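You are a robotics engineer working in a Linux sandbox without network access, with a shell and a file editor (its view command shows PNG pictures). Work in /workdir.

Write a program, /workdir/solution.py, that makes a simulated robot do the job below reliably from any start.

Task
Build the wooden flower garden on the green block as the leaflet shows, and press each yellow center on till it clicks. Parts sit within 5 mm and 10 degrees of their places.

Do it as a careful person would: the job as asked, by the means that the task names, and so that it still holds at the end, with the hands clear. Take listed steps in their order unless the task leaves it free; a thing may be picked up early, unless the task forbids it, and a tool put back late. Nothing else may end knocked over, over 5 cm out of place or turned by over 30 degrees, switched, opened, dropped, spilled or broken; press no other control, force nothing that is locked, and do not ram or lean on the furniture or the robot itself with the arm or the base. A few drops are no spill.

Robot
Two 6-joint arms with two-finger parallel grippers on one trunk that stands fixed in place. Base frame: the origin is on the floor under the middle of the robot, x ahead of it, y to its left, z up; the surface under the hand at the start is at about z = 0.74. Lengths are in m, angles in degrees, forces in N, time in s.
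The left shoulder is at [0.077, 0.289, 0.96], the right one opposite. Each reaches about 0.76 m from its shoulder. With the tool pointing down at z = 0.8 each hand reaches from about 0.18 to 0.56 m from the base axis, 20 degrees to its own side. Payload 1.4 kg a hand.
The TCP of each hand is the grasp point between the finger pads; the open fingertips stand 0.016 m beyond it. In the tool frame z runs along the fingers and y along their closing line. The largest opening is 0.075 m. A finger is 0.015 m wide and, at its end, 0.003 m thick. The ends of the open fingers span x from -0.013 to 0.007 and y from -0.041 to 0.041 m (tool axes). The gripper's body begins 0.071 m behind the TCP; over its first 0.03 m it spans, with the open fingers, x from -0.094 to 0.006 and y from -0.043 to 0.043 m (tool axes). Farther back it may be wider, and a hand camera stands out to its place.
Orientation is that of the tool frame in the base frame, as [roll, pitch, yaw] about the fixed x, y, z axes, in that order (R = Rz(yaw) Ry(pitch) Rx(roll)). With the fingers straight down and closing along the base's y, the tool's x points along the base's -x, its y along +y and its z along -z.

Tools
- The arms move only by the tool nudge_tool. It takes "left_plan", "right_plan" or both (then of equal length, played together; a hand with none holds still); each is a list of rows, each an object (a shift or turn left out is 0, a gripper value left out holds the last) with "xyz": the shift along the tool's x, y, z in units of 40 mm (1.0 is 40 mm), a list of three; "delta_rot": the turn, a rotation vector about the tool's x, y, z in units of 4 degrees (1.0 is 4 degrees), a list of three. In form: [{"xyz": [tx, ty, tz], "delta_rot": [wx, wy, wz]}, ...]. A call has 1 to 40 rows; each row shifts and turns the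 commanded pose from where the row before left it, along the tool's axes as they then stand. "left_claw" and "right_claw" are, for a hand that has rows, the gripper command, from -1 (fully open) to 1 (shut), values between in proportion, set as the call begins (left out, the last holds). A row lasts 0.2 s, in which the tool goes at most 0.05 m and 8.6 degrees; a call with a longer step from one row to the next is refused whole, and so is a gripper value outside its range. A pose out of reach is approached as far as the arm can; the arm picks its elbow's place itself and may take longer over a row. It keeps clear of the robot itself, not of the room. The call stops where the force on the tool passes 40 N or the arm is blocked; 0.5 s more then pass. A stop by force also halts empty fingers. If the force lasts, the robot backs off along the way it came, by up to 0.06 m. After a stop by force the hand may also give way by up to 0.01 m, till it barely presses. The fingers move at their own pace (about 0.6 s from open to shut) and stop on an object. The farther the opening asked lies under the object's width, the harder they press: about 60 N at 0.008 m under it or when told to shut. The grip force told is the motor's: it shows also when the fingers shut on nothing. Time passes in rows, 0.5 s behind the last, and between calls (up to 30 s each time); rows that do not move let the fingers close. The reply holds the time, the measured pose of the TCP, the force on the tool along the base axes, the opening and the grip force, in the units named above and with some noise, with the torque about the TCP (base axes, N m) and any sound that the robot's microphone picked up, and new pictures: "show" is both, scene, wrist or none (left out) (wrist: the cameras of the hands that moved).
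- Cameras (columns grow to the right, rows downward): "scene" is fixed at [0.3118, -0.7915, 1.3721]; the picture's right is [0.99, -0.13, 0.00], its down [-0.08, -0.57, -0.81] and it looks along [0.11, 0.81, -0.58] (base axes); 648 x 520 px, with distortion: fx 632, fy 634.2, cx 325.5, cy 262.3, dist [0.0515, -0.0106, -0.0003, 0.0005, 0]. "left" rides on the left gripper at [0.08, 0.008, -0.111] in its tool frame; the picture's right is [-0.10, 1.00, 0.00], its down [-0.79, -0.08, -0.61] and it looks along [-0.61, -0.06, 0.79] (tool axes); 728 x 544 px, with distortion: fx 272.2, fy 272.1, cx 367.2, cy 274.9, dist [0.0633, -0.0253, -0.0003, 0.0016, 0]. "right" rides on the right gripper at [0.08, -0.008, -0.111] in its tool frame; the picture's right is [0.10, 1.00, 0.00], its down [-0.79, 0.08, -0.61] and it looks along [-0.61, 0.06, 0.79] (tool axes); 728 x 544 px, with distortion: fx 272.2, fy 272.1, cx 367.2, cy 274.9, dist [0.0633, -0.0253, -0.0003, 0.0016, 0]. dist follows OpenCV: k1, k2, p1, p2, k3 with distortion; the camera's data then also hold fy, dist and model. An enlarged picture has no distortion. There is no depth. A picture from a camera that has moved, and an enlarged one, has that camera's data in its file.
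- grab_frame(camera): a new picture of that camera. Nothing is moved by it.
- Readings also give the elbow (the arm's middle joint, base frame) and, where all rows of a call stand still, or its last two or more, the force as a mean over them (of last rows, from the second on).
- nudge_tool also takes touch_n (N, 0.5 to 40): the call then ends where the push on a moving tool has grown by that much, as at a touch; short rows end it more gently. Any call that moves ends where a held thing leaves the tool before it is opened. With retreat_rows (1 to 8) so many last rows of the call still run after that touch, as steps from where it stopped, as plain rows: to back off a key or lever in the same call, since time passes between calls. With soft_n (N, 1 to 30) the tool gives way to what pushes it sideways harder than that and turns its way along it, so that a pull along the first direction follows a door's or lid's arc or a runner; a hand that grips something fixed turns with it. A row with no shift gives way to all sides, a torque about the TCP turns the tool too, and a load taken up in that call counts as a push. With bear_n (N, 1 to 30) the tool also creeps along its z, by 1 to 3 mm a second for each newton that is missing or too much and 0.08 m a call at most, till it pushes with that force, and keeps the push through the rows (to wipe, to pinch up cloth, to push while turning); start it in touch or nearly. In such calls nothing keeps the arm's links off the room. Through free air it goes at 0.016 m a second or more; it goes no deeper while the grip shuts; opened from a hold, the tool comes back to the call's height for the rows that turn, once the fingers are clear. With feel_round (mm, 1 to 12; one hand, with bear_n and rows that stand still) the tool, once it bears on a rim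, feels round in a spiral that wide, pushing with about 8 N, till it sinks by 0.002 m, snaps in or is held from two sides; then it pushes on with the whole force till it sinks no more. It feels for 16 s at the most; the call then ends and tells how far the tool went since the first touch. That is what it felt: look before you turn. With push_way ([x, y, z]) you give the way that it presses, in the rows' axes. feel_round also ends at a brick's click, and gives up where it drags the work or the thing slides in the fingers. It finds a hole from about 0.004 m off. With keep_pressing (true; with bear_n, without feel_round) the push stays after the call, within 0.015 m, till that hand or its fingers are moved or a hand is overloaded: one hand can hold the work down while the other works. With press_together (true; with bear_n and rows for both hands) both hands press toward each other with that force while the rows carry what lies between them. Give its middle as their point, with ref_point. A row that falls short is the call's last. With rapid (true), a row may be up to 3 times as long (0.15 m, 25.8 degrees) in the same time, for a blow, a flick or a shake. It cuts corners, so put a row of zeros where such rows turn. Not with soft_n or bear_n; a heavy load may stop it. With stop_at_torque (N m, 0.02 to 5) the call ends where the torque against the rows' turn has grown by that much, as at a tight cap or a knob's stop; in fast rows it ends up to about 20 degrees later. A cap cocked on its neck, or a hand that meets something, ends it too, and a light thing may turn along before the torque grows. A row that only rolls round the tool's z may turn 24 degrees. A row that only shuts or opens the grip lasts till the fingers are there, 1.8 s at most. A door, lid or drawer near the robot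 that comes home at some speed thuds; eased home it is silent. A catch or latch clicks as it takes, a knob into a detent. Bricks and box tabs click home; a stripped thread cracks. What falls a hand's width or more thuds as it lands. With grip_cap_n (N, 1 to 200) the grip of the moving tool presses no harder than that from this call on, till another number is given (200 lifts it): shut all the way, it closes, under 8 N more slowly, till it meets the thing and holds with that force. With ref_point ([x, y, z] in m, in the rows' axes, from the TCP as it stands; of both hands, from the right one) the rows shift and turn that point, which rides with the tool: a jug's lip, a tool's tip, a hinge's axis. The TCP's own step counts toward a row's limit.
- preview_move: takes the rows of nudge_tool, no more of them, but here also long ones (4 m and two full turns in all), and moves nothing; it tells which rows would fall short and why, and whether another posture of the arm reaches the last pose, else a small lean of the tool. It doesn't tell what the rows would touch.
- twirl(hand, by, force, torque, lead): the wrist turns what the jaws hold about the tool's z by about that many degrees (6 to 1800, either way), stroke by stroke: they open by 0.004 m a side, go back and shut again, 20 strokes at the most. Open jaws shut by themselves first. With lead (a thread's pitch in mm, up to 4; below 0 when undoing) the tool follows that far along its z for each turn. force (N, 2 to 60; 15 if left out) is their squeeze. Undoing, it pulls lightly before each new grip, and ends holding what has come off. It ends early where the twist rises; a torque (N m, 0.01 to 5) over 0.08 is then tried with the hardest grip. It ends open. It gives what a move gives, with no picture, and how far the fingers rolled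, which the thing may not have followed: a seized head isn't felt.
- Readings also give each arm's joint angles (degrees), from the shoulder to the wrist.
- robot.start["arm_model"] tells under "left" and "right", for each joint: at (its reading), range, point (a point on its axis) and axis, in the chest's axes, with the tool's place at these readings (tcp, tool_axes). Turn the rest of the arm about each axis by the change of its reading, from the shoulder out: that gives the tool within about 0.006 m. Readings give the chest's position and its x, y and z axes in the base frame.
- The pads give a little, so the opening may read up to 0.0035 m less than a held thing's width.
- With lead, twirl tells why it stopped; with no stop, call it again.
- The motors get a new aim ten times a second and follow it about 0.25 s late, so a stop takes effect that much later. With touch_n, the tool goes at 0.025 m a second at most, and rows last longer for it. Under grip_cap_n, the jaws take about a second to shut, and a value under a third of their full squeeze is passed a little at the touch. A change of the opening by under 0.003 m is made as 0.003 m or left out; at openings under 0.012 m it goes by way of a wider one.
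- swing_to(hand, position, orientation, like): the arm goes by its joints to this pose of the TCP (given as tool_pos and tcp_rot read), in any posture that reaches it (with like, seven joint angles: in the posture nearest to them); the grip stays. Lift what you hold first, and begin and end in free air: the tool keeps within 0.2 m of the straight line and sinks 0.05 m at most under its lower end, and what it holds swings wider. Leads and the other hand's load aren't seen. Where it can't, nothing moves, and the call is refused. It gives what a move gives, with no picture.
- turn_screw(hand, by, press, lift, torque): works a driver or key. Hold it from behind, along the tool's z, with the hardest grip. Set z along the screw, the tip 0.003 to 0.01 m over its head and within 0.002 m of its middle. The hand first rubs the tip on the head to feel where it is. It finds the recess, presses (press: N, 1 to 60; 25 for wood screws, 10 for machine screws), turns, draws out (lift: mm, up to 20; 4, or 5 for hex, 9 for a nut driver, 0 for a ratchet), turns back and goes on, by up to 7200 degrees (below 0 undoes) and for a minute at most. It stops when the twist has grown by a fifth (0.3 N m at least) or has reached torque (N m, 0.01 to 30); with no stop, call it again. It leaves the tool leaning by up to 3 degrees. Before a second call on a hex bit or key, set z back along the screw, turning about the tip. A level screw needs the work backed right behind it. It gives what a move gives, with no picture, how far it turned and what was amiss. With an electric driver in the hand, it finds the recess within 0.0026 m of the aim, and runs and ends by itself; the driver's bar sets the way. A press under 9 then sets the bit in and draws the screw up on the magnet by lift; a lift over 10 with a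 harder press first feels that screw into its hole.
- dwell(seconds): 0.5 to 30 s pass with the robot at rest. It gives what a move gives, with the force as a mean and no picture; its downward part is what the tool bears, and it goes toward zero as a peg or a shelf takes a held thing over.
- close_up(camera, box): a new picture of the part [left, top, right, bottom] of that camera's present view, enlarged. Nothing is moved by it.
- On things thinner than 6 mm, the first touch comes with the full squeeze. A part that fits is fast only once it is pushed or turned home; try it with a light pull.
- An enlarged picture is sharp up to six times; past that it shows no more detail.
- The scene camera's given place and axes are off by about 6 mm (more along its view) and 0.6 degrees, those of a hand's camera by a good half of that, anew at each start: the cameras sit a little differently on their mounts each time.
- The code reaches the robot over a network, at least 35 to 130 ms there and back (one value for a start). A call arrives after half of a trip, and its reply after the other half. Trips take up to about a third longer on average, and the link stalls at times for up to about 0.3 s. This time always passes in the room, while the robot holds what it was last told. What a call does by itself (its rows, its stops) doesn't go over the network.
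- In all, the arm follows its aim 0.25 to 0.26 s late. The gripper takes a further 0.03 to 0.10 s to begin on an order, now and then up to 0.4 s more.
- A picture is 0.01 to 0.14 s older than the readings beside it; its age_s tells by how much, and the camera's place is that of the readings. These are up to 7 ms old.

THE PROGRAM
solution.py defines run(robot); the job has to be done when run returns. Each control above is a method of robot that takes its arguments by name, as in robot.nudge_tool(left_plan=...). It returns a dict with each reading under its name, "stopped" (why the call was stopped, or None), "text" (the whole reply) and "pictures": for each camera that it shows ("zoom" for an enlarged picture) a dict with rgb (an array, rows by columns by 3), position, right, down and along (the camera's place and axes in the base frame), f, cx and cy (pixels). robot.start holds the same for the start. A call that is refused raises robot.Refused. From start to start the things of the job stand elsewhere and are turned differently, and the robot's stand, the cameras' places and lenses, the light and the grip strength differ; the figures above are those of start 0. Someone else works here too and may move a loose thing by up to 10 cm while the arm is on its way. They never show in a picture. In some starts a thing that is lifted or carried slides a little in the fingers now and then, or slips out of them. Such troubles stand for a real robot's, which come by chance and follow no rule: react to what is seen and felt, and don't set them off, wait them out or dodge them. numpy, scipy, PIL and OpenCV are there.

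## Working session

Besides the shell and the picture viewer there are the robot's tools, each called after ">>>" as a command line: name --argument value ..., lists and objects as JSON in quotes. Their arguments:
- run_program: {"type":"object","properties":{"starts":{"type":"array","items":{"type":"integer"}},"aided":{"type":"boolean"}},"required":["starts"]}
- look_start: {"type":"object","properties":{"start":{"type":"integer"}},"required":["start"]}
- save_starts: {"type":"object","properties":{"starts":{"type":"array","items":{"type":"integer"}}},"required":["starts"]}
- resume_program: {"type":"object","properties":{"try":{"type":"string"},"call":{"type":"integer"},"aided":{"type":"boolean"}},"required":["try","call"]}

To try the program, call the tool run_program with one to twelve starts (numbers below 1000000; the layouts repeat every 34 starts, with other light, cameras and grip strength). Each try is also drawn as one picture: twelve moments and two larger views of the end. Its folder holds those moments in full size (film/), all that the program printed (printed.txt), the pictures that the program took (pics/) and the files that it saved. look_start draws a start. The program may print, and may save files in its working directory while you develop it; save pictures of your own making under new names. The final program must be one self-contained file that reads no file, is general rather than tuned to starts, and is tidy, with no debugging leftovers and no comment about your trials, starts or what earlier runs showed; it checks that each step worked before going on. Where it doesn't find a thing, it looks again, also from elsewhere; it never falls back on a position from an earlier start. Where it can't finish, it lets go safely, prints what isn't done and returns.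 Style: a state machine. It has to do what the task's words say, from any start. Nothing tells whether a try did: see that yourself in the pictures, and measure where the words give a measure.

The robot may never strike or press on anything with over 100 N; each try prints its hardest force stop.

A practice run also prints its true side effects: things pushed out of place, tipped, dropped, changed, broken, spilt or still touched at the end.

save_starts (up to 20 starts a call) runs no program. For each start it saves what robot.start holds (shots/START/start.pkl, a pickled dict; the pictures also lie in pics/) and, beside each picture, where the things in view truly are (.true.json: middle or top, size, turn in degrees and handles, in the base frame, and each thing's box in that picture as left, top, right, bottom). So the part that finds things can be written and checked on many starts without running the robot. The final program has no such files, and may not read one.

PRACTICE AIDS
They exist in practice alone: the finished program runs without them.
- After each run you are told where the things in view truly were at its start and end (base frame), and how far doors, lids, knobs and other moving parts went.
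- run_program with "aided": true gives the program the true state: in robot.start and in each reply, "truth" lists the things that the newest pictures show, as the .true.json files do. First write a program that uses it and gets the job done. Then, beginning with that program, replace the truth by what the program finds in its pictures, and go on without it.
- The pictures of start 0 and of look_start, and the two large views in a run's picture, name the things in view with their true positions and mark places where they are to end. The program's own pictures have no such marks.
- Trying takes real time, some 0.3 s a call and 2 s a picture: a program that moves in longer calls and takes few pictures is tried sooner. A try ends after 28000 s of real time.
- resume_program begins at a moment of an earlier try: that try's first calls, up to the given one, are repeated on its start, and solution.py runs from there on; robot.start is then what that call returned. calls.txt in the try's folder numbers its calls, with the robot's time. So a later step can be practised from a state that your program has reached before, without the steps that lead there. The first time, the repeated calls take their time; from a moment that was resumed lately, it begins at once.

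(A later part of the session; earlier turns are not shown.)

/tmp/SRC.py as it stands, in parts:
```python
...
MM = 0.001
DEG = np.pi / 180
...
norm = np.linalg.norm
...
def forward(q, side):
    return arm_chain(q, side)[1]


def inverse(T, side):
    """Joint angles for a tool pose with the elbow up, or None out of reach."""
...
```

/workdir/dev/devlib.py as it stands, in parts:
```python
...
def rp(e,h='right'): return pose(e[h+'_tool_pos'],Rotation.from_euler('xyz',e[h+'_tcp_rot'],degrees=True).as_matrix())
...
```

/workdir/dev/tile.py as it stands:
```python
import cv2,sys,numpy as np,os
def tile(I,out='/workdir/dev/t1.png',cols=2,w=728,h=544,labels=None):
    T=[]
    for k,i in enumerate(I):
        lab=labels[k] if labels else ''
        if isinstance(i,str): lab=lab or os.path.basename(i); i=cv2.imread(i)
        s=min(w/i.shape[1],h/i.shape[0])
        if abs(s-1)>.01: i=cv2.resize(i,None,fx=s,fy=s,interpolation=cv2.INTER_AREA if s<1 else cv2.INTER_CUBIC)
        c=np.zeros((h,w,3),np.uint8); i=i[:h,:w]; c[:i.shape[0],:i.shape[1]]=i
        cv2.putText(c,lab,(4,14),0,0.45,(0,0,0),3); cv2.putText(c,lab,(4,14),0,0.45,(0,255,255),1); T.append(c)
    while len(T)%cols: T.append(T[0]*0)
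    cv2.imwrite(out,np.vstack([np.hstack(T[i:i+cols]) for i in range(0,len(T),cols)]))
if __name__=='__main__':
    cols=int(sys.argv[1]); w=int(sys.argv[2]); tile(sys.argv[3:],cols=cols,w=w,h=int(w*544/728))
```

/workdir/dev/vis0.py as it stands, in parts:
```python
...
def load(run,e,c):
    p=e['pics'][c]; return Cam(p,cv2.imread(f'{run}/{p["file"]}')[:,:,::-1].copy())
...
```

>>> run_program --starts '[0,4,9,28]' --aided true

```text
start 0: the program ran to its end; ended at 304 s after 135 calls; force stops 0; side effects: none; picture: runs/007_start0/film.png
truly, at the start (base frame, m): lawn block middle [0.384, -0.113, 0.753], turned -87.0 degrees; short stem middle [0.4, -0.345, 0.797], turned -149.0 degrees; leaf pair middle [0.567, 0.13, 0.744], turned 92.0 degrees; pink blossom middle [0.516, 0.21, 0.744], turned -164.0 degrees; long stem middle [0.443, -0.319, 0.83], turned -149.0 degrees; leaf pair middle [0.378, 0.168, 0.744], turned 109.0 degrees; purple blossom middle [0.292, 0.086, 0.744], turned -86.0 degrees; middling stem middle [0.358, -0.371, 0.812], turned -149.0 degrees; leaf pair middle [0.558, -0.055, 0.744], turned 23.0 degrees; red blossom middle [0.527, -0.13, 0.744], turned 14.0 degrees; picket fence middle [0.356, -0.321, 0.776], turned -149.0 degrees; wooden toadstool middle [0.552, -0.23, 0.766], turned -2.0 degrees; flower center middle [0.268, -0.034, 0.748], turned 86.0 degrees; flower center middle [0.497, -0.029, 0.748], turned 60.0 degrees; flower center middle [0.324, 0.145, 0.748], turned 16.0 degrees; stem block middle [0.367, -0.34, 0.752], turned -149.0 degrees
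truly, at the end (base frame, m): lawn block middle [0.384, -0.113, 0.753], turned -87.0 degrees; short stem middle [0.4, -0.345, 0.797], turned -149.0 degrees; leaf pair middle [0.567, 0.13, 0.744], turned 92.0 degrees; pink blossom middle [0.516, 0.21, 0.744], turned -164.0 degrees; long stem middle [0.443, -0.319, 0.83], turned -149.0 degrees; leaf pair middle [0.378, 0.168, 0.744], turned 109.0 degrees; purple blossom middle [0.292, 0.086, 0.744], turned -86.0 degrees; middling stem middle [0.358, -0.371, 0.812], turned -149.0 degrees; leaf pair middle [0.558, -0.055, 0.744], turned 23.0 degrees; red blossom middle [0.527, -0.13, 0.744], turned 14.0 degrees; picket fence middle [0.356, -0.321, 0.776], turned -149.0 degrees; wooden toadstool middle [0.552, -0.23, 0.766], turned -2.0 degrees; flower center middle [0.268, -0.034, 0.748], turned 86.0 degrees; flower center middle [0.497, -0.029, 0.748], turned 60.0 degrees; flower center middle [0.324, 0.145, 0.748], turned 16.0 degrees; worn pad middle [0.3, 0.345, 0.744], turned 180.0 degrees

start 4: the program ran to its end; ended at 307 s after 135 calls; force stops 1, the hardest at 42 N; side effects: none; picture: runs/007_start4/film.png
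truly, at the start (base frame, m): lawn block middle [0.32, -0.136, 0.753], turned -90.0 degrees; short stem middle [0.375, -0.384, 0.797], turned 178.0 degrees; leaf pair middle [0.267, 0.08, 0.744], turned -69.0 degrees; pink blossom middle [0.334, 0.176, 0.744], turned 169.0 degrees; long stem middle [0.425, -0.386, 0.83], turned 178.0 degrees; leaf pair middle [0.249, 0.181, 0.744], turned 177.0 degrees; purple blossom middle [0.367, 0.079, 0.744], turned 148.0 degrees; middling stem middle [0.325, -0.382, 0.812], turned 178.0 degrees; leaf pair middle [0.492, -0.132, 0.744], turned 174.0 degrees; red blossom middle [0.468, -0.062, 0.744], turned -48.0 degrees; picket fence middle [0.351, -0.339, 0.776], turned 178.0 degrees; wooden toadstool middle [0.442, -0.231, 0.766], turned -104.0 degrees; flower center middle [0.189, -0.004, 0.748], turned -30.0 degrees; flower center middle [0.228, -0.117, 0.748], turned 141.0 degrees; flower center middle [0.525, 0.073, 0.748], turned 74.0 degrees; worn pad middle [0.25, 0.295, 0.744], turned 180.0 degrees
truly, at the end (base frame, m): lawn block middle [0.32, -0.136, 0.753], turned -90.0 degrees; short stem middle [0.375, -0.384, 0.797], turned 178.0 degrees; leaf pair middle [0.267, 0.08, 0.744], turned -69.0 degrees; pink blossom middle [0.334, 0.176, 0.744], turned 169.0 degrees; long stem middle [0.425, -0.386, 0.83], turned 178.0 degrees; leaf pair middle [0.249, 0.181, 0.744], turned 177.0 degrees; purple blossom middle [0.367, 0.079, 0.744], turned 148.0 degrees; middling stem middle [0.325, -0.382, 0.812], turned 178.0 degrees; leaf pair middle [0.492, -0.132, 0.744], turned 174.0 degrees; red blossom middle [0.468, -0.062, 0.744], turned -48.0 degrees; picket fence middle [0.351, -0.339, 0.776], turned 178.0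 degrees; wooden toadstool middle [0.442, -0.231, 0.766], turned -104.0 degrees; flower center middle [0.189, -0.004, 0.748], turned -30.0 degrees; flower center middle [0.228, -0.117, 0.748], turned 141.0 degrees; flower center middle [0.525, 0.073, 0.748], turned 74.0 degrees; new pad middle [0.27, 0.39, 0.744], turned 180.0 degrees

start 9: the program ran to its end; ended at 317 s after 134 calls; force stops 1, the hardest at 41 N; side effects: none; picture: runs/007_start9/film.png
truly, at the start (base frame, m): lawn block middle [0.33, -0.175, 0.753], turned -87.0 degrees; short stem middle [0.396, -0.422, 0.797], turned 180.0 degrees; leaf pair middle [0.414, 0.072, 0.744], turned -175.0 degrees; pink blossom middle [0.525, 0.181, 0.744], turned -134.0 degrees; long stem middle [0.446, -0.422, 0.83], turned 180.0 degrees; leaf pair middle [0.205, 0.123, 0.744], turned -154.0 degrees; purple blossom middle [0.581, 0.018, 0.744], turned -82.0 degrees; middling stem middle [0.346, -0.421, 0.812], turned 180.0 degrees; leaf pair middle [0.514, -0.173, 0.744], turned 77.0 degrees; red blossom middle [0.4, -0.002, 0.744], turned 24.0 degrees; picket fence middle [0.372, -0.378, 0.776], turned 180.0 degrees; wooden toadstool middle [0.445, -0.296, 0.766], turned 60.0 degrees; flower center middle [0.229, -0.109, 0.748], turned 23.0 degrees; flower center middle [0.274, 0.036, 0.748], turned -43.0 degrees; flower center middle [0.515, -0.069, 0.748], turned 86.0 degrees; stem block middle [0.371, -0.4, 0.752], turned 180.0 degrees
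truly, at the end (base frame, m): lawn block middle [0.33, -0.175, 0.753], turned -87.0 degrees; short stem middle [0.396, -0.422, 0.797], turned 180.0 degrees; leaf pair middle [0.414, 0.072, 0.744], turned -175.0 degrees; pink blossom middle [0.525, 0.181, 0.744], turned -134.0 degrees; long stem middle [0.446, -0.422, 0.83], turned 180.0 degrees; leaf pair middle [0.205, 0.123, 0.744], turned -154.0 degrees; purple blossom middle [0.581, 0.018, 0.744], turned -82.0 degrees; middling stem middle [0.346, -0.421, 0.812], turned 180.0 degrees; leaf pair middle [0.514, -0.173, 0.744], turned 77.0 degrees; red blossom middle [0.4, -0.002, 0.744], turned 24.0 degrees; picket fence middle [0.372, -0.378, 0.776], turned 180.0 degrees; wooden toadstool middle [0.445, -0.296, 0.766], turned 60.0 degrees; flower center middle [0.229, -0.109, 0.748], turned 23.0 degrees; flower center middle [0.274, 0.036, 0.748], turned -43.0 degrees; flower center middle [0.515, -0.069, 0.748], turned 86.0 degrees; new pad middle [0.27, 0.39, 0.744], turned 180.0 degrees

start 28: the program ran to its end; ended at 309 s after 135 calls; force stops 0; side effects: none; picture: runs/007_start28/film.png
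truly, at the start (base frame, m): lawn block middle [0.342, -0.078, 0.753], turned -82.0 degrees; short stem middle [0.361, -0.361, 0.797], turned -177.0 degrees; leaf pair middle [0.345, 0.248, 0.744], turned -24.0 degrees; pink blossom middle [0.336, 0.122, 0.744], turned -161.0 degrees; long stem middle [0.411, -0.358, 0.83], turned -177.0 degrees; leaf pair middle [0.484, 0.016, 0.744], turned -94.0 degrees; purple blossom middle [0.474, -0.064, 0.744], turned 79.0 degrees; middling stem middle [0.312, -0.363, 0.812], turned -177.0 degrees; leaf pair middle [0.555, 0.07, 0.744], turned 104.0 degrees; red blossom middle [0.473, -0.206, 0.744], turned 74.0 degrees; picket fence middle [0.335, -0.318, 0.776], turned -177.0 degrees; wooden toadstool middle [0.549, -0.324, 0.766], turned 170.0 degrees; flower center middle [0.335, -0.245, 0.748], turned -35.0 degrees; flower center middle [0.446, 0.197, 0.748], turned 162.0 degrees; flower center middle [0.429, 0.117, 0.748], turned -13.0 degrees; stem block middle [0.336, -0.34, 0.752], turned -177.0 degrees
truly, at the end (base frame, m): lawn block middle [0.342, -0.078, 0.753], turned -82.0 degrees; short stem middle [0.361, -0.361, 0.797], turned -177.0 degrees; leaf pair middle [0.345, 0.248, 0.744], turned -24.0 degrees; pink blossom middle [0.336, 0.122, 0.744], turned -161.0 degrees; long stem middle [0.411, -0.358, 0.83], turned -177.0 degrees; leaf pair middle [0.484, 0.016, 0.744], turned -94.0 degrees; purple blossom middle [0.474, -0.064, 0.744], turned 79.0 degrees; middling stem middle [0.312, -0.363, 0.812], turned -177.0 degrees; leaf pair middle [0.555, 0.07, 0.744], turned 104.0 degrees; red blossom middle [0.473, -0.206, 0.744], turned 74.0 degrees; picket fence middle [0.335, -0.318, 0.776], turned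 -177.0 degrees; wooden toadstool middle [0.549, -0.324, 0.766], turned 170.0 degrees; flower center middle [0.335, -0.245, 0.748], turned -35.0 degrees; flower center middle [0.446, 0.197, 0.748], turned 162.0 degrees; flower center middle [0.429, 0.117, 0.748], turned -13.0 degrees; stem block middle [0.336, -0.34, 0.752], turned -177.0 degrees
```

```bash
cd /workdir; cat > dev/t.py <<'E'
from devlib import *
D={}
for st in(0,4,9,28):
    run=f'runs/007_start{st}'; L=pickle.load(open(run+'/log.pkl','rb'))
    print('== start',st)
    for h,sd in(('right',1),('left',-1)):
        E=[e for e in L if e['extra'].get('hand')==h and 'goal' in e['extra']]
        for tag in('big','small','down'):
            X=[e['extra'] for e in E if e['tag']==tag]
            er=np.array([(forward(x['q'],sd)[:3,3]-forward(x['goal'],sd)[:3,3])/MM for x in X])
            if tag=='small':
                print(h,tag,[np.sqrt((er[k::3]**2).mean(0)) for k in range(3)])
            else: print(h,tag,'mean',er.mean(0),'sd',er.std(0))
        X=[e['extra'] for e in E if e['tag']=='big']
    # press
    for e in L:
        if e['tag'] in('over','press','lift') and st in(0,9):
            x=e['extra']; T=rp(e)
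            if 'aim' in x: print(e['tag'],(T[:3,3]-x['aim'][:3,3])/MM,T[:3,3]*1e3,(inverse(T,1)-inverse(x['aim'],1))/DEG,e['right_ft_force'],e['right_moment'],e['stopped'] and 'STOP')
E
python3 dev/t.py
```

```text
== start 0
right big mean [-0.50  0.59 -1.25] sd [ 0.92  0.73  1.52]
right small [array([ 1.39,  0.71,  1.46]), array([ 0.60,  1.30,  1.06]), array([ 1.14,  0.85,  0.86])]
right down mean [-0.67 -0.26 -1.95] sd [ 0.41  0.45  0.54]
left big mean [-1.02 -0.23 -1.57] sd [ 0.84  0.83  0.75]
left small [array([ 0.80,  0.46,  1.48]), array([ 0.85,  0.73,  1.01]), array([ 0.95,  0.71,  1.15])]
left down mean [-0.77  0.35 -0.95] sd [ 0.61  0.94  0.59]
over [ 1.84  4.12  6.51] [ 383.80 -113.20  811.80] [ 0.36 -0.79 -0.45  0.29 -0.20 -0.35] [0.7, 0.6, 0.9] [0.0, 0.03, 0.0] None
press [ 1.24  3.82  7.11] [ 383.20 -113.50  797.40] [ 0.37 -0.86 -0.45  0.56 -0.20 -0.34] [-0.5, 0.4, 0.6] [-0.01, 0.03, 0.0] None
press [ 1.44  2.82  6.61] [ 383.40 -114.50  793.90] [ 0.22 -0.89 -0.28  0.41 -0.20 -0.39] [-0.4, 0.6, 1.3] [0.01, 0.02, -0.01] None
press [ 1.54  2.92  7.01] [ 383.50 -114.40  791.30] [ 0.23 -0.91 -0.33  0.50 -0.20 -0.38] [-0.4, -0.2, -0.2] [0.0, 0.01, 0.0] None
press [ 1.74  3.12  6.81] [ 383.70 -114.20  788.10] [ 0.24 -0.85 -0.40  0.50 -0.20 -0.37] [-0.7, -0.2, 0.7] [0.02, 0.04, 0.02] None
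press [ 1.54  2.92  6.71] [ 383.50 -114.40  785.00] [ 0.23 -0.82 -0.42  0.58 -0.20 -0.38] [-0.5, -0.4, 0.2] [0.02, -0.01, -0.04] None
press [ 2.14  3.32  7.81] [ 384.10 -114.00  783.10] [ 0.22 -0.99 -0.43  0.57 -0.20 -0.28] [0.7, 0.8, 2.7] [0.01, 0.02, -0.01] None
press [  2.14   3.32  10.71] [ 384.10 -114.00  783.00] [ 0.22 -1.34 -0.56  1.05 -0.20 -0.28] [0.8, 0.9, 4.9] [-0.03, 0.0, 0.01] None
press [  2.14   3.32  13.61] [ 384.10 -114.00  782.90] [ 0.22 -1.69 -0.69  1.53 -0.20 -0.28] [0.1, 0.0, 6.5] [-0.03, 0.03, 0.01] None
press [  2.04   3.32  16.51] [ 384.00 -114.00  782.80] [ 0.23 -2.06 -0.78  1.99 -0.20 -0.28] [0.9, 0.0, 8.4] [-0.02, 0.06, 0.02] None
press [  2.24   3.52  24.01] [ 384.20 -113.80  782.30] [ 0.24 -2.95 -1.14  3.24 -0.20 -0.27] [-0.1, 0.4, 11.2] [-0.05, 0.08, 0.0] None
press [  2.24   3.62  31.71] [ 384.20 -113.70  782.00] [ 0.25 -3.84 -1.52  4.61 -0.20 -0.26] [-0.7, 0.2, 14.3] [-0.03, 0.08, 0.01] None
press [  2.14   3.62  39.51] [ 384.10 -113.70  781.80] [ 0.26 -4.89 -1.66  5.81 -0.20 -0.25] [-2.5, -0.4, 18.2] [-0.05, 0.03, -0.05] None
press [  2.04   3.52  47.01] [ 384.00 -113.80  781.30] [ 0.25 -5.95 -1.71  6.91 -0.20 -0.25] [-2.9, -0.6, 21.5] [-0.03, 0.01, 0.03] None
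press [  2.04   3.52  54.81] [ 384.00 -113.80  781.10] [ 0.25 -6.87 -2.05  8.37 -0.20 -0.25] [-4.4, -0.3, 25.6] [-0.03, 0.07, 0.02] None
press [  2.04   3.62  62.51] [ 384.00 -113.70  780.80] [ 0.27 -7.70 -2.50  9.95 -0.20 -0.24] [-3.8, -0.8, 29.7] [-0.04, 0.05, 0.0] None
press [  0.74   2.62  67.01] [ 382.70 -114.70  777.30] [ 0.23 -8.24 -2.56 11.16 -0.20 -0.27] [-3.8, -1.6, 30.8] [-0.06, 0.06, 0.02] None
== start 4
right big mean [-0.67 14.39  5.33] sd [  9.60  34.38  17.08]
right small [array([ 6.64,  8.16,  6.69]), array([ 5.16,  6.66,  8.32]), array([ 3.73,  3.17,  4.36])]
right down mean [ 0.62  1.55  2.35] sd [ 2.57  2.34  8.12]
left big mean [ 1.74  0.96 -3.27] sd [ 0.82  0.83  1.66]
left small [array([ 2.45,  2.08,  3.53]), array([ 2.00,  1.79,  1.54]), array([ 2.36,  1.91,  1.50])]
left down mean [ 0.53  0.40 -3.23] sd [ 0.52  0.63  0.76]
== start 9
right big mean [-1.17 -1.49  3.38] sd [  1.51   3.79  23.91]
right small [array([ 2.17,  3.35,  4.42]), array([ 2.86,  3.63,  3.44]), array([ 1.77,  2.50,  3.93])]
right down mean [-2.13 -0.76 -1.32] sd [ 1.04  1.34  4.27]
left big mean [ 0.12 -1.06 -3.12] sd [ 1.09  1.52  1.58]
left small [array([ 0.79,  0.65,  3.35]), array([ 2.14,  2.28,  1.45]), array([ 1.70,  1.09,  2.12])]
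left down mean [ 0.05 -0.58 -1.93] sd [ 1.11  0.83  3.19]
over [ 3.94 -5.93  4.33] [ 330.10 -182.90  811.00] [-0.53 -1.50  0.84 -0.69  1.60  0.42] [1.1, 0.4, 0.7] [0.03, 0.01, 0.0] None
press [ 3.84 -6.13  3.03] [ 330.00 -183.10  794.70] [-0.55 -1.37  1.05 -1.03  1.60  0.39] [-0.1, 0.4, 0.2] [0.0, 0.04, -0.02] None
press [ 3.34 -6.63  3.43] [ 329.50 -183.60  792.10] [-0.59 -1.46  1.10 -0.90  1.60  0.35] [-0.5, 1.0, -0.4] [-0.03, 0.03, -0.05] None
press [ 3.34 -6.53  3.43] [ 329.50 -183.50  789.10] [-0.58 -1.54  1.22 -1.03  1.60  0.36] [-0.5, 1.3, 0.0] [-0.01, 0.03, 0.0] None
press [ 3.84 -6.33  3.83] [ 330.00 -183.30  786.50] [-0.58 -1.50  1.06 -0.90  1.60  0.36] [0.7, 0.2, 1.2] [0.0, 0.02, -0.01] None
press [ 3.04 -6.83  3.53] [ 329.20 -183.80  783.20] [-0.60 -1.54  1.24 -0.95  1.60  0.34] [-0.7, 0.6, 0.9] [-0.06, 0.02, 0.03] None
press [ 3.74 -6.43  4.73] [ 329.90 -183.40  781.40] [-0.59 -1.66  1.07 -0.76  1.60  0.35] [-0.2, 1.0, 3.9] [-0.02, 0.01, -0.01] None
press [ 3.84 -6.43  7.53] [ 330.00 -183.40  781.20] [-0.61 -2.07  0.91 -0.19  1.60  0.43] [-1.2, -0.2, 6.6] [-0.05, 0.02, -0.03] None
press [ 3.84 -6.43 10.43] [ 330.00 -183.40  781.10] [-0.61 -2.51  0.78  0.38  1.60  0.43] [-0.2, -0.1, 7.6] [-0.02, -0.01, -0.03] None
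press [ 3.84 -6.43 13.23] [ 330.00 -183.40  780.90] [-0.61 -2.95  0.66  0.93  1.60  0.43] [-0.4, 0.6, 10.7] [0.0, -0.02, -0.01] None
press [ 3.74 -6.43 20.93] [ 329.90 -183.40  780.60] [-0.60 -4.17  0.40  2.42  1.60  0.44] [-0.9, 0.3, 14.1] [-0.02, 0.06, -0.03] None
press [ 3.74 -6.53 28.43] [ 329.90 -183.50  780.10] [-0.62 -5.40  0.19  3.86  1.60  0.42] [-1.6, 0.4, 20.2] [-0.03, 0.01, -0.01] None
press [ 3.74 -6.43 35.63] [ 329.90 -183.40  779.30] [-0.65 -6.28 -0.42  5.75  1.50  0.39] [-2.8, 1.3, 26.2] [0.04, -0.11, -0.01] None
press [ 2.94 -6.83 41.63] [ 329.10 -183.80  777.30] [-0.66 -7.08 -0.77  7.40  1.50  0.38] [-3.2, -0.2, 30.8] [0.03, -0.1, -0.01] None
press [ 2.24 -7.33 48.13] [ 328.40 -184.30  775.80] [-0.69 -8.06 -1.00  9.00  1.50  0.35] [-3.5, 0.2, 36.2] [0.08, -0.17, 0.01] None
press [ 0.00  0.00  0.00] [ 326.40 -184.40  782.10] [ 0.00  0.00  0.00  0.00  0.00  0.00] [0.6, 0.0, 0.6] [0.0, 0.07, 0.02] STOP
== start 28
right big mean [-0.09  0.94 -1.42] sd [ 1.15  0.78  1.67]
right small [array([ 1.24,  1.38,  2.00]), array([ 1.17,  1.07,  1.45]), array([ 0.82,  0.85,  1.58])]
right down mean [-0.17  0.37 -1.32] sd [ 0.70  0.54  1.19]
left big mean [-0.93  0.30  0.47] sd [ 1.00  1.52  2.95]
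left small [array([ 1.18,  1.55,  1.81]), array([ 0.91,  0.80,  1.11]), array([ 2.34,  0.64,  1.05])]
left down mean [-0.52  0.37 -1.23] sd [ 0.88  0.58  1.91]
```

```bash
cd /workdir; cat > dev/t.py <<'E'
from devlib import *
for st in(4,9):
    run=f'runs/007_start{st}'; L=pickle.load(open(run+'/log.pkl','rb'))
    print('== start',st); n=0
    for i,e in enumerate(L[:95]):
        x=e['extra']
        if x.get('hand')=='right' and 'goal' in x and e['tag']=='big':
            er=(forward(x['q'],1)[:3,3]-forward(x['goal'],1)[:3,3])/MM
            extra=[l for l in e['text'].split('\n') if not l.startswith(('left_','right_','time','chest','right joints'))]
            if norm(er)>5 or st==4: print(i,er,forward(x['goal'],1)[:3,3],x['goal']/DEG,(x['q']-x['goal'])/DEG,e['stopped'],extra[:2] if norm(er)>8 else '')
    if st==9:
        for e in L:
            if e['stopped']: print(e['text'][:400],e['stopped'])
E
python3 dev/t.py | cut -c1-520
```

```text
== start 4
2 [-1.40  0.29 -2.33] [ 0.33 -0.10  0.87] [  31.60   23.38  101.09   54.21   91.23   42.92] [ 0.26  0.15  0.35 -0.29  0.22  0.23] None 
3 [-0.81  0.63 -1.99] [ 0.34 -0.11  0.91] [ 33.28  12.45 106.19  48.79  77.61 -43.89] [ 0.12  0.35  0.00  0.02 -0.12 -0.21] None 
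8 [-2.48 -0.31 -2.21] [ 0.33 -0.07  0.80] [ 38.76  21.95 121.42  16.12  80.79 -23.17] [ 0.36  0.13  0.39 -0.26  0.44  0.48] None 
9 [-0.23 -1.23 -2.88] [ 0.43 -0.10  0.88] [ 30.47  36.63  76.71  62.28  82.11 -60.80] [-0.01  0.09  0.54 -0.46  0.28 -0.07] None 
14 [ 0.47  0.62 -2.63] [ 0.32 -0.06  0.92] [ 41.08  20.07  93.51  61.25  95.89  48.60] [ 0.13  0.70 -0.35  0.11  0.23 -0.01] None 
15 [-0.56  0.88 -3.30] [ 0.24 -0.07  0.87] [  53.69    5.89  121.99   44.08  106.71   63.83] [ 0.26  0.39  0.39 -0.70  0.16  0.43] None 
20 [-2.16  2.62  1.46] [ 0.29  0.05  0.92] [ 54.20  37.04  67.82  71.32  95.79  56.55] [ 0.40 -0.24  0.05 -0.21 -0.05  0.32] None 
21 [ 0.21 -0.05 -1.93] [ 0.39 -0.04  0.88] [ 35.54  50.21  56.77  77.81  88.39  18.52] [-0.04  0.25  0.03 -0.14 -0.04  0.01] None 
26 [-1.89  0.39 -2.56] [ 0.34 -0.08  0.83] [ 37.94  15.18 125.98  13.52  89.54  -0.96] [ 0.39  0.21  0.41 -0.50  0.34  0.08] None 
27 [-0.93  0.89 -3.79] [ 0.32 -0.06  0.95] [  45.99   12.39   97.72   59.22  110.51   61.73] [ 0.27  0.14  0.70 -0.75  0.14  0.12] None 
32 [-0.76  0.32 -3.31] [ 0.34 -0.13  0.89] [ 36.79  17.30 105.65  56.06  87.33 -69.57] [ 0.01  0.27  0.41 -0.55 -0.21  0.08] None 
33 [-2.64  0.90 -3.18] [ 0.39 -0.03  0.84] [ 47.68  50.72  66.29  68.07  97.74 -56.58] [ 0.38  0.16  0.52 -0.42  0.13  0.32] None 
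38 [-0.06  0.44 -3.60] [ 0.33 -0.04  0.88] [ 38.16  30.09  88.37  61.53  90.01  54.09] [ 0.06  0.32  0.36 -0.59  0.05  0.23] None 
39 [-1.82  0.93 -3.65] [ 0.36 -0.13  0.83] [ 29.50  20.24 114.31  31.56  82.68 -27.26] [ 0.30  0.42  0.34 -0.49  0.07  0.12] None 
44 [-0.97  1.25 -2.59] [ 0.27 -0.09  0.89] [ 46.29  -9.31 136.58  20.02  95.18   8.01] [ 0.54  0.74 -0.18 -0.00  0.54  0.39] None 
45 [-0.52  1.17 -2.34] [ 0.24 -0.11  0.86] [  47.64    2.34  128.33   42.33  105.51   65.35] [ 0.37  0.71 -0.17 -0.06  0.23  0.52] None 
50 [-1.04  1.11 -3.66] [ 0.38 -0.10  0.87] [ 23.85  31.90  90.63  59.84  84.14  67.92] [ 0.15  0.32  0.42 -0.54 -0.12  0.44] None 
51 [-2.99  5.04 14.49] [ 0.24  0.07  0.81] [  70.79   33.17  102.09   33.46  121.59   69.16] [ 0.61 -0.91 -2.32  3.41  0.01  0.63] None ["right hand out of reach, approached as far as the arm can: row 20 (row 20: the arm would meet the robot's body; short by 0.017 m and 0.0 degrees)"]
56 [  0.16   3.51  14.79] [ 0.26 -0.11  0.88] [  45.45    2.82  123.41   46.45  106.96   66.22] [ 0.45 -0.41 -3.18  3.92 -0.00  0.37] None []
57 [  1.14   5.18  16.66] [ 0.37  0.04  0.83] [ 39.59  54.83  59.83  67.91  83.43  68.58] [ 0.39  0.31 -4.42  3.95 -0.01  0.46] None []
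62 [   4.84  118.70   21.22] [ 0.36 -0.07  0.87] [ 34.78  24.63  98.57  51.13  71.63 -72.51] [  5.86  34.10 -59.63  36.54  11.50 141.84] None ['right hand out of reach, approached as far as the arm can: row 1 (row 1: joint 4 at its end (1 is at the shoulder); short by 0.011 m and 0.0 degrees)']
63 [  41.41  140.48   80.93] [ 0.36 -0.12  0.81] [ 25.40  35.41  98.42  49.07  87.54  40.24] [  8.84  12.60 -39.14  30.62 -10.26  76.86] None ['right hand out of reach, approached as far as the arm can: row 9 (row 9: joint 6 at its end (1 is at the shoulder); short by 0.006 m and 7.0 degrees)']
68 [-6.29 14.10  1.72] [ 0.39 -0.10  0.94] [ 36.23  33.15  71.14  77.06  91.47 -47.48] [ -2.57   1.16  -3.11   2.11 -11.09  -0.38] None []
69 [-19.59  32.21   9.41] [ 0.37 -0.09  0.84] [  34.91   25.20  104.55   36.75   90.22    0.92] [  0.69  -0.27  -1.13   0.96 -10.09   5.22] None []
74 [-13.48  22.84   4.77] [ 0.37 -0.10  0.88] [  33.42   18.59  106.11   37.11   93.15    9.48] [ -0.86   0.56  -1.35   1.40 -10.08   3.96] None []
75 [-5.03 21.14 19.14] [ 0.34 -0.04  0.91] [ 38.24  37.72  72.04  74.74  86.88  34.69] [ -1.76  -0.51  -1.67   0.12 -11.57  -1.25] None []
== start 9
51 [  0.11   4.74  13.19] [ 0.25  0.03  0.81] [  67.45   27.91  110.67   30.50  121.70   69.83] [ 0.33 -0.74 -2.38  3.27  0.21  0.36] None ["right hand out of reach, approached as far as the arm can: row 21 (row 21: the arm would meet the robot's body; short by 0.016 m and 0.0 degrees)"]
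56 [  2.16   3.81  13.19] [ 0.27 -0.15  0.88] [ 37.89  -0.87 127.16  46.42 106.98  66.37] [ 0.30  0.12 -3.35  3.65 -0.07  0.25] None []
57 [ -5.56  -2.12 120.96] [ 0.38 -0.00  0.83] [ 34.85  49.35  69.96  63.30  83.45  68.25] [  0.74  -4.45 -20.26  24.06   1.52   0.45] None ['right hand out of reach, approached as far as the arm can: row 13 (row 13: joint 4 at its end (1 is at the shoulder); short by 0.012 m and 2.0 degrees)']
62 [-0.66 -8.60 -3.38] [ 0.37 -0.11  0.87] [ 28.86  21.91 102.49  49.95  71.62 -72.58] [-0.52 -0.92  2.07 -1.39  1.33  0.10] None []
63 [ 2.41 -9.52 -1.37] [ 0.37 -0.16  0.81] [  18.70   33.64  101.40   47.86   87.55   40.10] [-0.96 -0.74  1.24 -1.07  1.62  0.81] None []
68 [-2.39 -6.80 -1.18] [ 0.40 -0.14  0.94] [ 30.42  30.80  74.79  75.77  91.47 -47.36] [-0.06 -1.48  2.74 -1.50  1.61  0.62] None 
69 [-0.49 -9.49 -4.29] [ 0.38 -0.13  0.84] [  28.90   22.84  108.04   35.62   90.22    0.92] [-0.74 -0.57  1.94 -1.44  1.30  0.40] None []
74 [-1.44 -3.57 -4.13] [ 0.35 -0.08  0.91] [ 37.31  39.60  69.41  79.32  89.97   0.21] [ 0.11 -0.87  2.36 -1.61  1.10  0.71] None 
75 [-0.18 -8.36 -2.33] [ 0.38 -0.13  0.88] [  27.39   16.37  109.07   36.36   93.15    9.49] [-0.49 -0.66  1.47 -0.88  1.60  0.48] None []
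time: 223.5
left_tool_pos: [0.2358, 0.357, 1.0493]
left_tcp_rot: [-179.6, 9.6, 179.9]
left_ft_force: [0.1, 0.3, 0.6]
left_moment: [0.02, 0.04, -0.01]
left_opening: 0.075
left_finger_force: 0.1
left_joint angles: [-16.9, -15.6, 0.0, 101.0, 85.5, 86.8, -16.8]
left_elbow: [0.0111, 0.285, 1.214]
right_tool_pos: [0.3264, -0.1844, 0.7821]
right_tcp_rot: [-179.1, -2.0, -155.9]
right_ft_force: [0.6, 0.0,  stopped in row 3 (right hand): the force on the tool passed its limit at 41 N (the readings are from after the stop); the commanded pose is now the measured one
```

```bash
cd /workdir; cat > dev/t.py <<'E'
from devlib import *
for st in(0,4,9,28):
    run=f'runs/007_start{st}'; L=pickle.load(open(run+'/log.pkl','rb'))
    for h,sd in(('right',1),('left',-1)):
        E=[]
        for e in L:
            if e['extra'].get('hand')==h and 'goal' in e['extra']:
                if h+' hand out of reach' in e['text']: break
                E.append(e)
        print('== start',st,h,len(E))
        for tags in(('small',),('down',),('big',)):
            X=[e['extra'] for e in E if e['tag'] in tags]
            lag=np.array([(inverse(x['aim'],sd)-x['q'])/DEG for x in X]); mv=np.array([(x['q']-x['q0'])/DEG for x in X])
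            s=''
            for j in range(6):
                big=tags==('big',)
                p=(lag[:,j]>0) if big else mv[:,j]>.12; n=(lag[:,j]<0) if big else mv[:,j]<-.12
                f=lambda m:'%5.2f(%.2f)'%(lag[m,j].mean(),lag[m,j].std()) if m.sum()>1 else '     -     '
                s+=f(p)+' '+f(n)+' | '
            print('%-5s'%tags[0],s)
L=pickle.load(open('runs/007_start0/log.pkl','rb'))
for e in L[2:30]:
    x=e['extra']
    if e['tag']!='big': print(e['tag'],'want',(x['goal']-x['q0'])/DEG,'got',(x['q']-x['q0'])/DEG,'lag',(inverse(x['aim'],1)-x['q'])/DEG)
E
python3 dev/t.py | cut -c1-520
```

```text
== start 0 right 80
small  0.17(0.12) -0.21(0.11) |  0.63(0.22) -0.93(0.08) |  0.51(0.20) -0.24(0.46) |  0.18(0.24) -0.32(0.18) |  0.25(0.13) -0.34(0.09) |  0.36(0.15) -0.29(0.15) | 
down   0.07(0.04)      -      |  0.48(0.11)      -      |  0.77(0.28)      -      |      -      -0.72(0.22) |  0.08(0.27)      -      |      -           -      | 
big    0.09(0.04) -0.21(0.11) |  0.56(0.18) -0.98(0.34) |  0.72(0.27)      -      |      -      -0.56(0.20) |  0.38(0.13) -0.42(0.11) |  0.25(0.11) -0.46(0.10) | 
== start 0 left 38
small  0.11(0.08) -0.27(0.09) |  0.75(0.17)      -      |  0.17(0.80) -0.67(0.26) |  0.36(0.19) -0.41(0.27) |  0.21(0.11) -0.32(0.02) |  0.28(0.16) -0.40(0.12) | 
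down       -           -      |  0.70(0.21) -0.71(0.11) |  0.51(0.34)      -      |      -      -0.59(0.27) |  0.00(0.05)      -      |  0.07(0.10)      -      | 
big    0.10(0.00) -0.18(0.14) |  0.66(0.13) -1.04(0.16) |  0.59(0.29)      -      |      -      -0.53(0.22) |  0.25(0.14) -0.47(0.18) |  0.27(0.14) -0.49(0.19) | 
== start 4 right 49
small  0.13(0.09) -0.24(0.05) |  0.56(0.27) -0.85(0.10) |  0.43(0.23) -0.71(0.34) |  0.55(0.26) -0.20(0.19) |  0.27(0.09) -0.30(0.05) |  0.35(0.16) -0.41(0.17) | 
down   0.01(0.06)      -      |  0.45(0.25)      -      |  0.48(0.20)      -      |      -      -0.38(0.20) |      -      -0.15(0.01) |  0.08(0.08)      -      | 
big    0.12(0.00) -0.20(0.15) |  0.50(0.20) -0.77(0.16) |  0.43(0.27)      -      |  0.10(0.08) -0.30(0.21) |  0.26(0.09) -0.39(0.16) |  0.18(0.15) -0.40(0.23) | 
== start 4 left 38
small      -       0.16(0.09) |  0.14(0.51) -1.34(0.02) |  0.57(0.31) -0.05(0.56) |  0.21(0.37) -0.34(0.26) |  0.25(0.06)      -      |  0.41(0.09) -0.10(0.11) | 
down       -       0.36(0.04) |  0.14(0.35)      -      |  0.81(0.23)      -      |      -      -0.45(0.18) |      -           -      |      -           -      | 
big    0.40(0.19)      -      |  0.28(0.18) -1.16(0.78) |  0.97(0.32)      -      |      -      -0.62(0.29) |  0.32(0.12) -0.39(0.13) |  0.32(0.17) -0.18(0.09) | 
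== start 9 right 49
small  0.13(0.11) -0.23(0.09) |  0.62(0.09) -0.74(0.19) |  0.13(0.46) -0.59(0.09) |  0.37(0.15)  0.03(0.27) |  0.29(0.09) -0.29(0.09) |  0.38(0.14) -0.33(0.12) | 
down  -0.05(0.04)      -      |  0.79(0.13)      -      |  0.07(0.15)      -      |      -      -0.13(0.22) |      -      -0.20(0.05) |  0.20(0.05)      -      | 
big    0.10(0.06) -0.20(0.15) |  0.73(0.30) -0.70(0.20) |  0.34(0.26) -0.29(0.30) |  0.22(0.14) -0.32(0.22) |  0.21(0.11) -0.35(0.20) |  0.33(0.11) -0.44(0.15) | 
== start 9 left 38
small  0.17(0.07) -0.13(0.06) |  0.10(0.29) -1.06(0.17) |  0.69(0.37)  0.05(0.65) |  0.26(0.39) -0.30(0.35) |  0.40(0.05) -0.29(0.08) |  0.32(0.17) -0.20(0.01) | 
down       -           -      |  0.29(0.09)      -      |  0.78(0.34)      -      |      -      -0.32(0.26) |      -           -      |  0.06(0.01)      -      | 
big    0.16(0.04) -0.17(0.08) |  0.46(0.25) -0.61(0.59) |  0.98(0.54)      -      |      -      -0.53(0.31) |  0.46(0.11) -0.42(0.14) |  0.16(0.06) -0.31(0.18) | 
== start 28 right 80
small  0.18(0.10) -0.15(0.10) |  0.55(0.17) -0.90(0.13) |  0.63(0.35) -0.06(0.63) | -0.01(0.39) -0.34(0.23) |  0.25(0.09) -0.22(0.08) |  0.32(0.15) -0.29(0.18) | 
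down   0.07(0.15)      -      |  0.60(0.19)      -      |  0.67(0.33)      -      |      -      -0.47(0.31) |      -           -      |  0.17(0.03)      -      | 
big    0.14(0.10) -0.31(0.14) |  0.61(0.18) -1.06(0.37) |  0.83(0.47)      -      |  0.25(0.09) -0.56(0.31) |  0.28(0.17) -0.35(0.10) |  0.19(0.10) -0.39(0.20) | 
== start 28 left 38
small  0.11(0.04) -0.24(0.10) |  0.94(0.19) -0.61(0.21) |  0.18(0.29) -0.72(0.04) |  0.34(0.20) -0.21(0.22) |  0.21(0.13)      -      |  0.25(0.12) -0.41(0.17) | 
down   0.13(0.07)      -      |  0.69(0.10) -0.81(0.00) |  0.48(0.43)      -      |      -      -0.48(0.32) |      -           -      |  0.06(0.14)      -      | 
big    0.11(0.07) -0.22(0.17) |  0.78(0.31) -0.42(0.26) |  0.65(0.30) -0.57(0.18) |  0.16(0.16) -0.75(0.29) |  0.25(0.11) -0.44(0.06) |  0.10(0.08) -0.20(0.16) | 
small want [ 0.12  0.83 -0.78 -0.07  0.03  0.12] got [ 0.20  1.12 -0.78 -0.11 -0.09  0.24] lag [ 0.18  0.56 -0.65 -0.51 -0.34  0.34]
small want [ 0.13 -0.28  0.40 -0.15  0.03  0.13] got [ 0.26 -0.14  0.21 -0.06 -0.02  0.24] lag [ 0.12 -0.99  0.83 -0.64 -0.30  0.33]
small want [ 0.00 -0.15  0.24 -0.09  0.00  0.00] got [ 0.04  0.05 -0.08  0.09 -0.06  0.03] lag [ 0.08 -1.06  0.97 -0.73 -0.23  0.31]
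down want [ 0.00  0.56  1.95 -2.50  0.00  0.00] got [ 0.05  0.91  1.79 -2.23  0.09  0.05] lag [ 0.03  0.50  0.80 -0.83 -0.32  0.26]
small want [-0.24 -0.36 -0.27  0.74 -0.04 -0.26] got [-0.20  0.01 -0.70  1.17 -0.16 -0.12] lag [-0.29 -1.22 -0.21  0.13 -0.38 -0.59]
small want [-0.17 -0.02  0.23 -0.13 -0.03 -0.19] got [-0.08 -0.22  0.13 -0.22 -0.00 -0.11] lag [-0.34 -1.02  0.76 -0.45 -0.41 -0.53]
small want [ 0.02  0.14 -0.13 -0.03  0.00  0.02] got [-0.13  0.29 -0.32 -0.53 -0.04 -0.40] lag [-0.19  0.70 -0.45  0.05 -0.37 -0.11]
down want [ 0.00  0.45  2.10 -2.55  0.00  0.00] got [ 0.02  0.85  2.01 -2.40 -0.04 -0.01] lag [-0.21  0.45  0.74 -0.71 -0.33 -0.10]
small want [-0.45 -0.67  0.69 -0.15 -0.06 -0.46] got [-0.28 -0.69  0.83 -0.27 -0.17 -0.59] lag [-0.41 -0.83  0.51 -0.43 -0.39 -0.32]
small want [ 0.24  0.09 -0.08  0.06  0.03  0.25] got [ 0.27  0.09 -0.09  0.22 -0.01  0.32] lag [ 0.22  0.84 -0.64  0.40  0.54  0.38]
small want [ 0.03  0.12 -0.21  0.09  0.00  0.03] got [ 0.05  0.24 -0.11  0.07  0.10  0.11] lag [ 0.19  0.73 -0.74  0.57  0.45  0.30]
down want [ 0.00  1.03  1.57 -2.59  0.00  0.00] got [ 0.17  1.36  1.65 -2.67  0.16 -0.03] lag [ 0.03  0.52  0.56 -0.47  0.29  0.33]
small want [ 0.50  0.05 -0.55  0.48  0.02  0.50] got [ 0.45  0.34 -0.88  0.79  0.01  0.74] lag [ 0.30  0.56 -0.32  0.24 -0.32  0.21]
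small want [ 0.20 -0.04  0.19 -0.16  0.01  0.20] got [ 0.26  0.02 -0.13  0.04 -0.06  0.06] lag [ 0.19 -0.90  0.97 -0.75 -0.25  0.59]
small want [ 0.00 -0.14  0.25 -0.11  0.00  0.00] got [ 0.08  0.01 -0.03  0.01  0.01  0.38] lag [ 0.11 -0.99  0.93 -0.67 -0.27  0.20]
down want [ 0.00  0.71  1.76 -2.47  0.00  0.00] got [ 0.03  1.12  1.44 -2.21 -0.10 -0.08] lag [ 0.08  0.44  0.97 -0.80 -0.17  0.29]
small want [-0.38 -0.43  0.20  0.20 -0.07 -0.38] got [-0.24 -0.25  0.62  0.63 -0.19 -0.17] lag [-0.40 -1.04  0.24  0.13 -0.38 -0.66]
small want [ 0.07  0.18  0.01 -0.18  0.01  0.07] got [ 0.37  0.18  0.15 -0.41  0.08  0.26] lag [-0.05  0.84  0.09 -0.32 -0.45  0.26]
```

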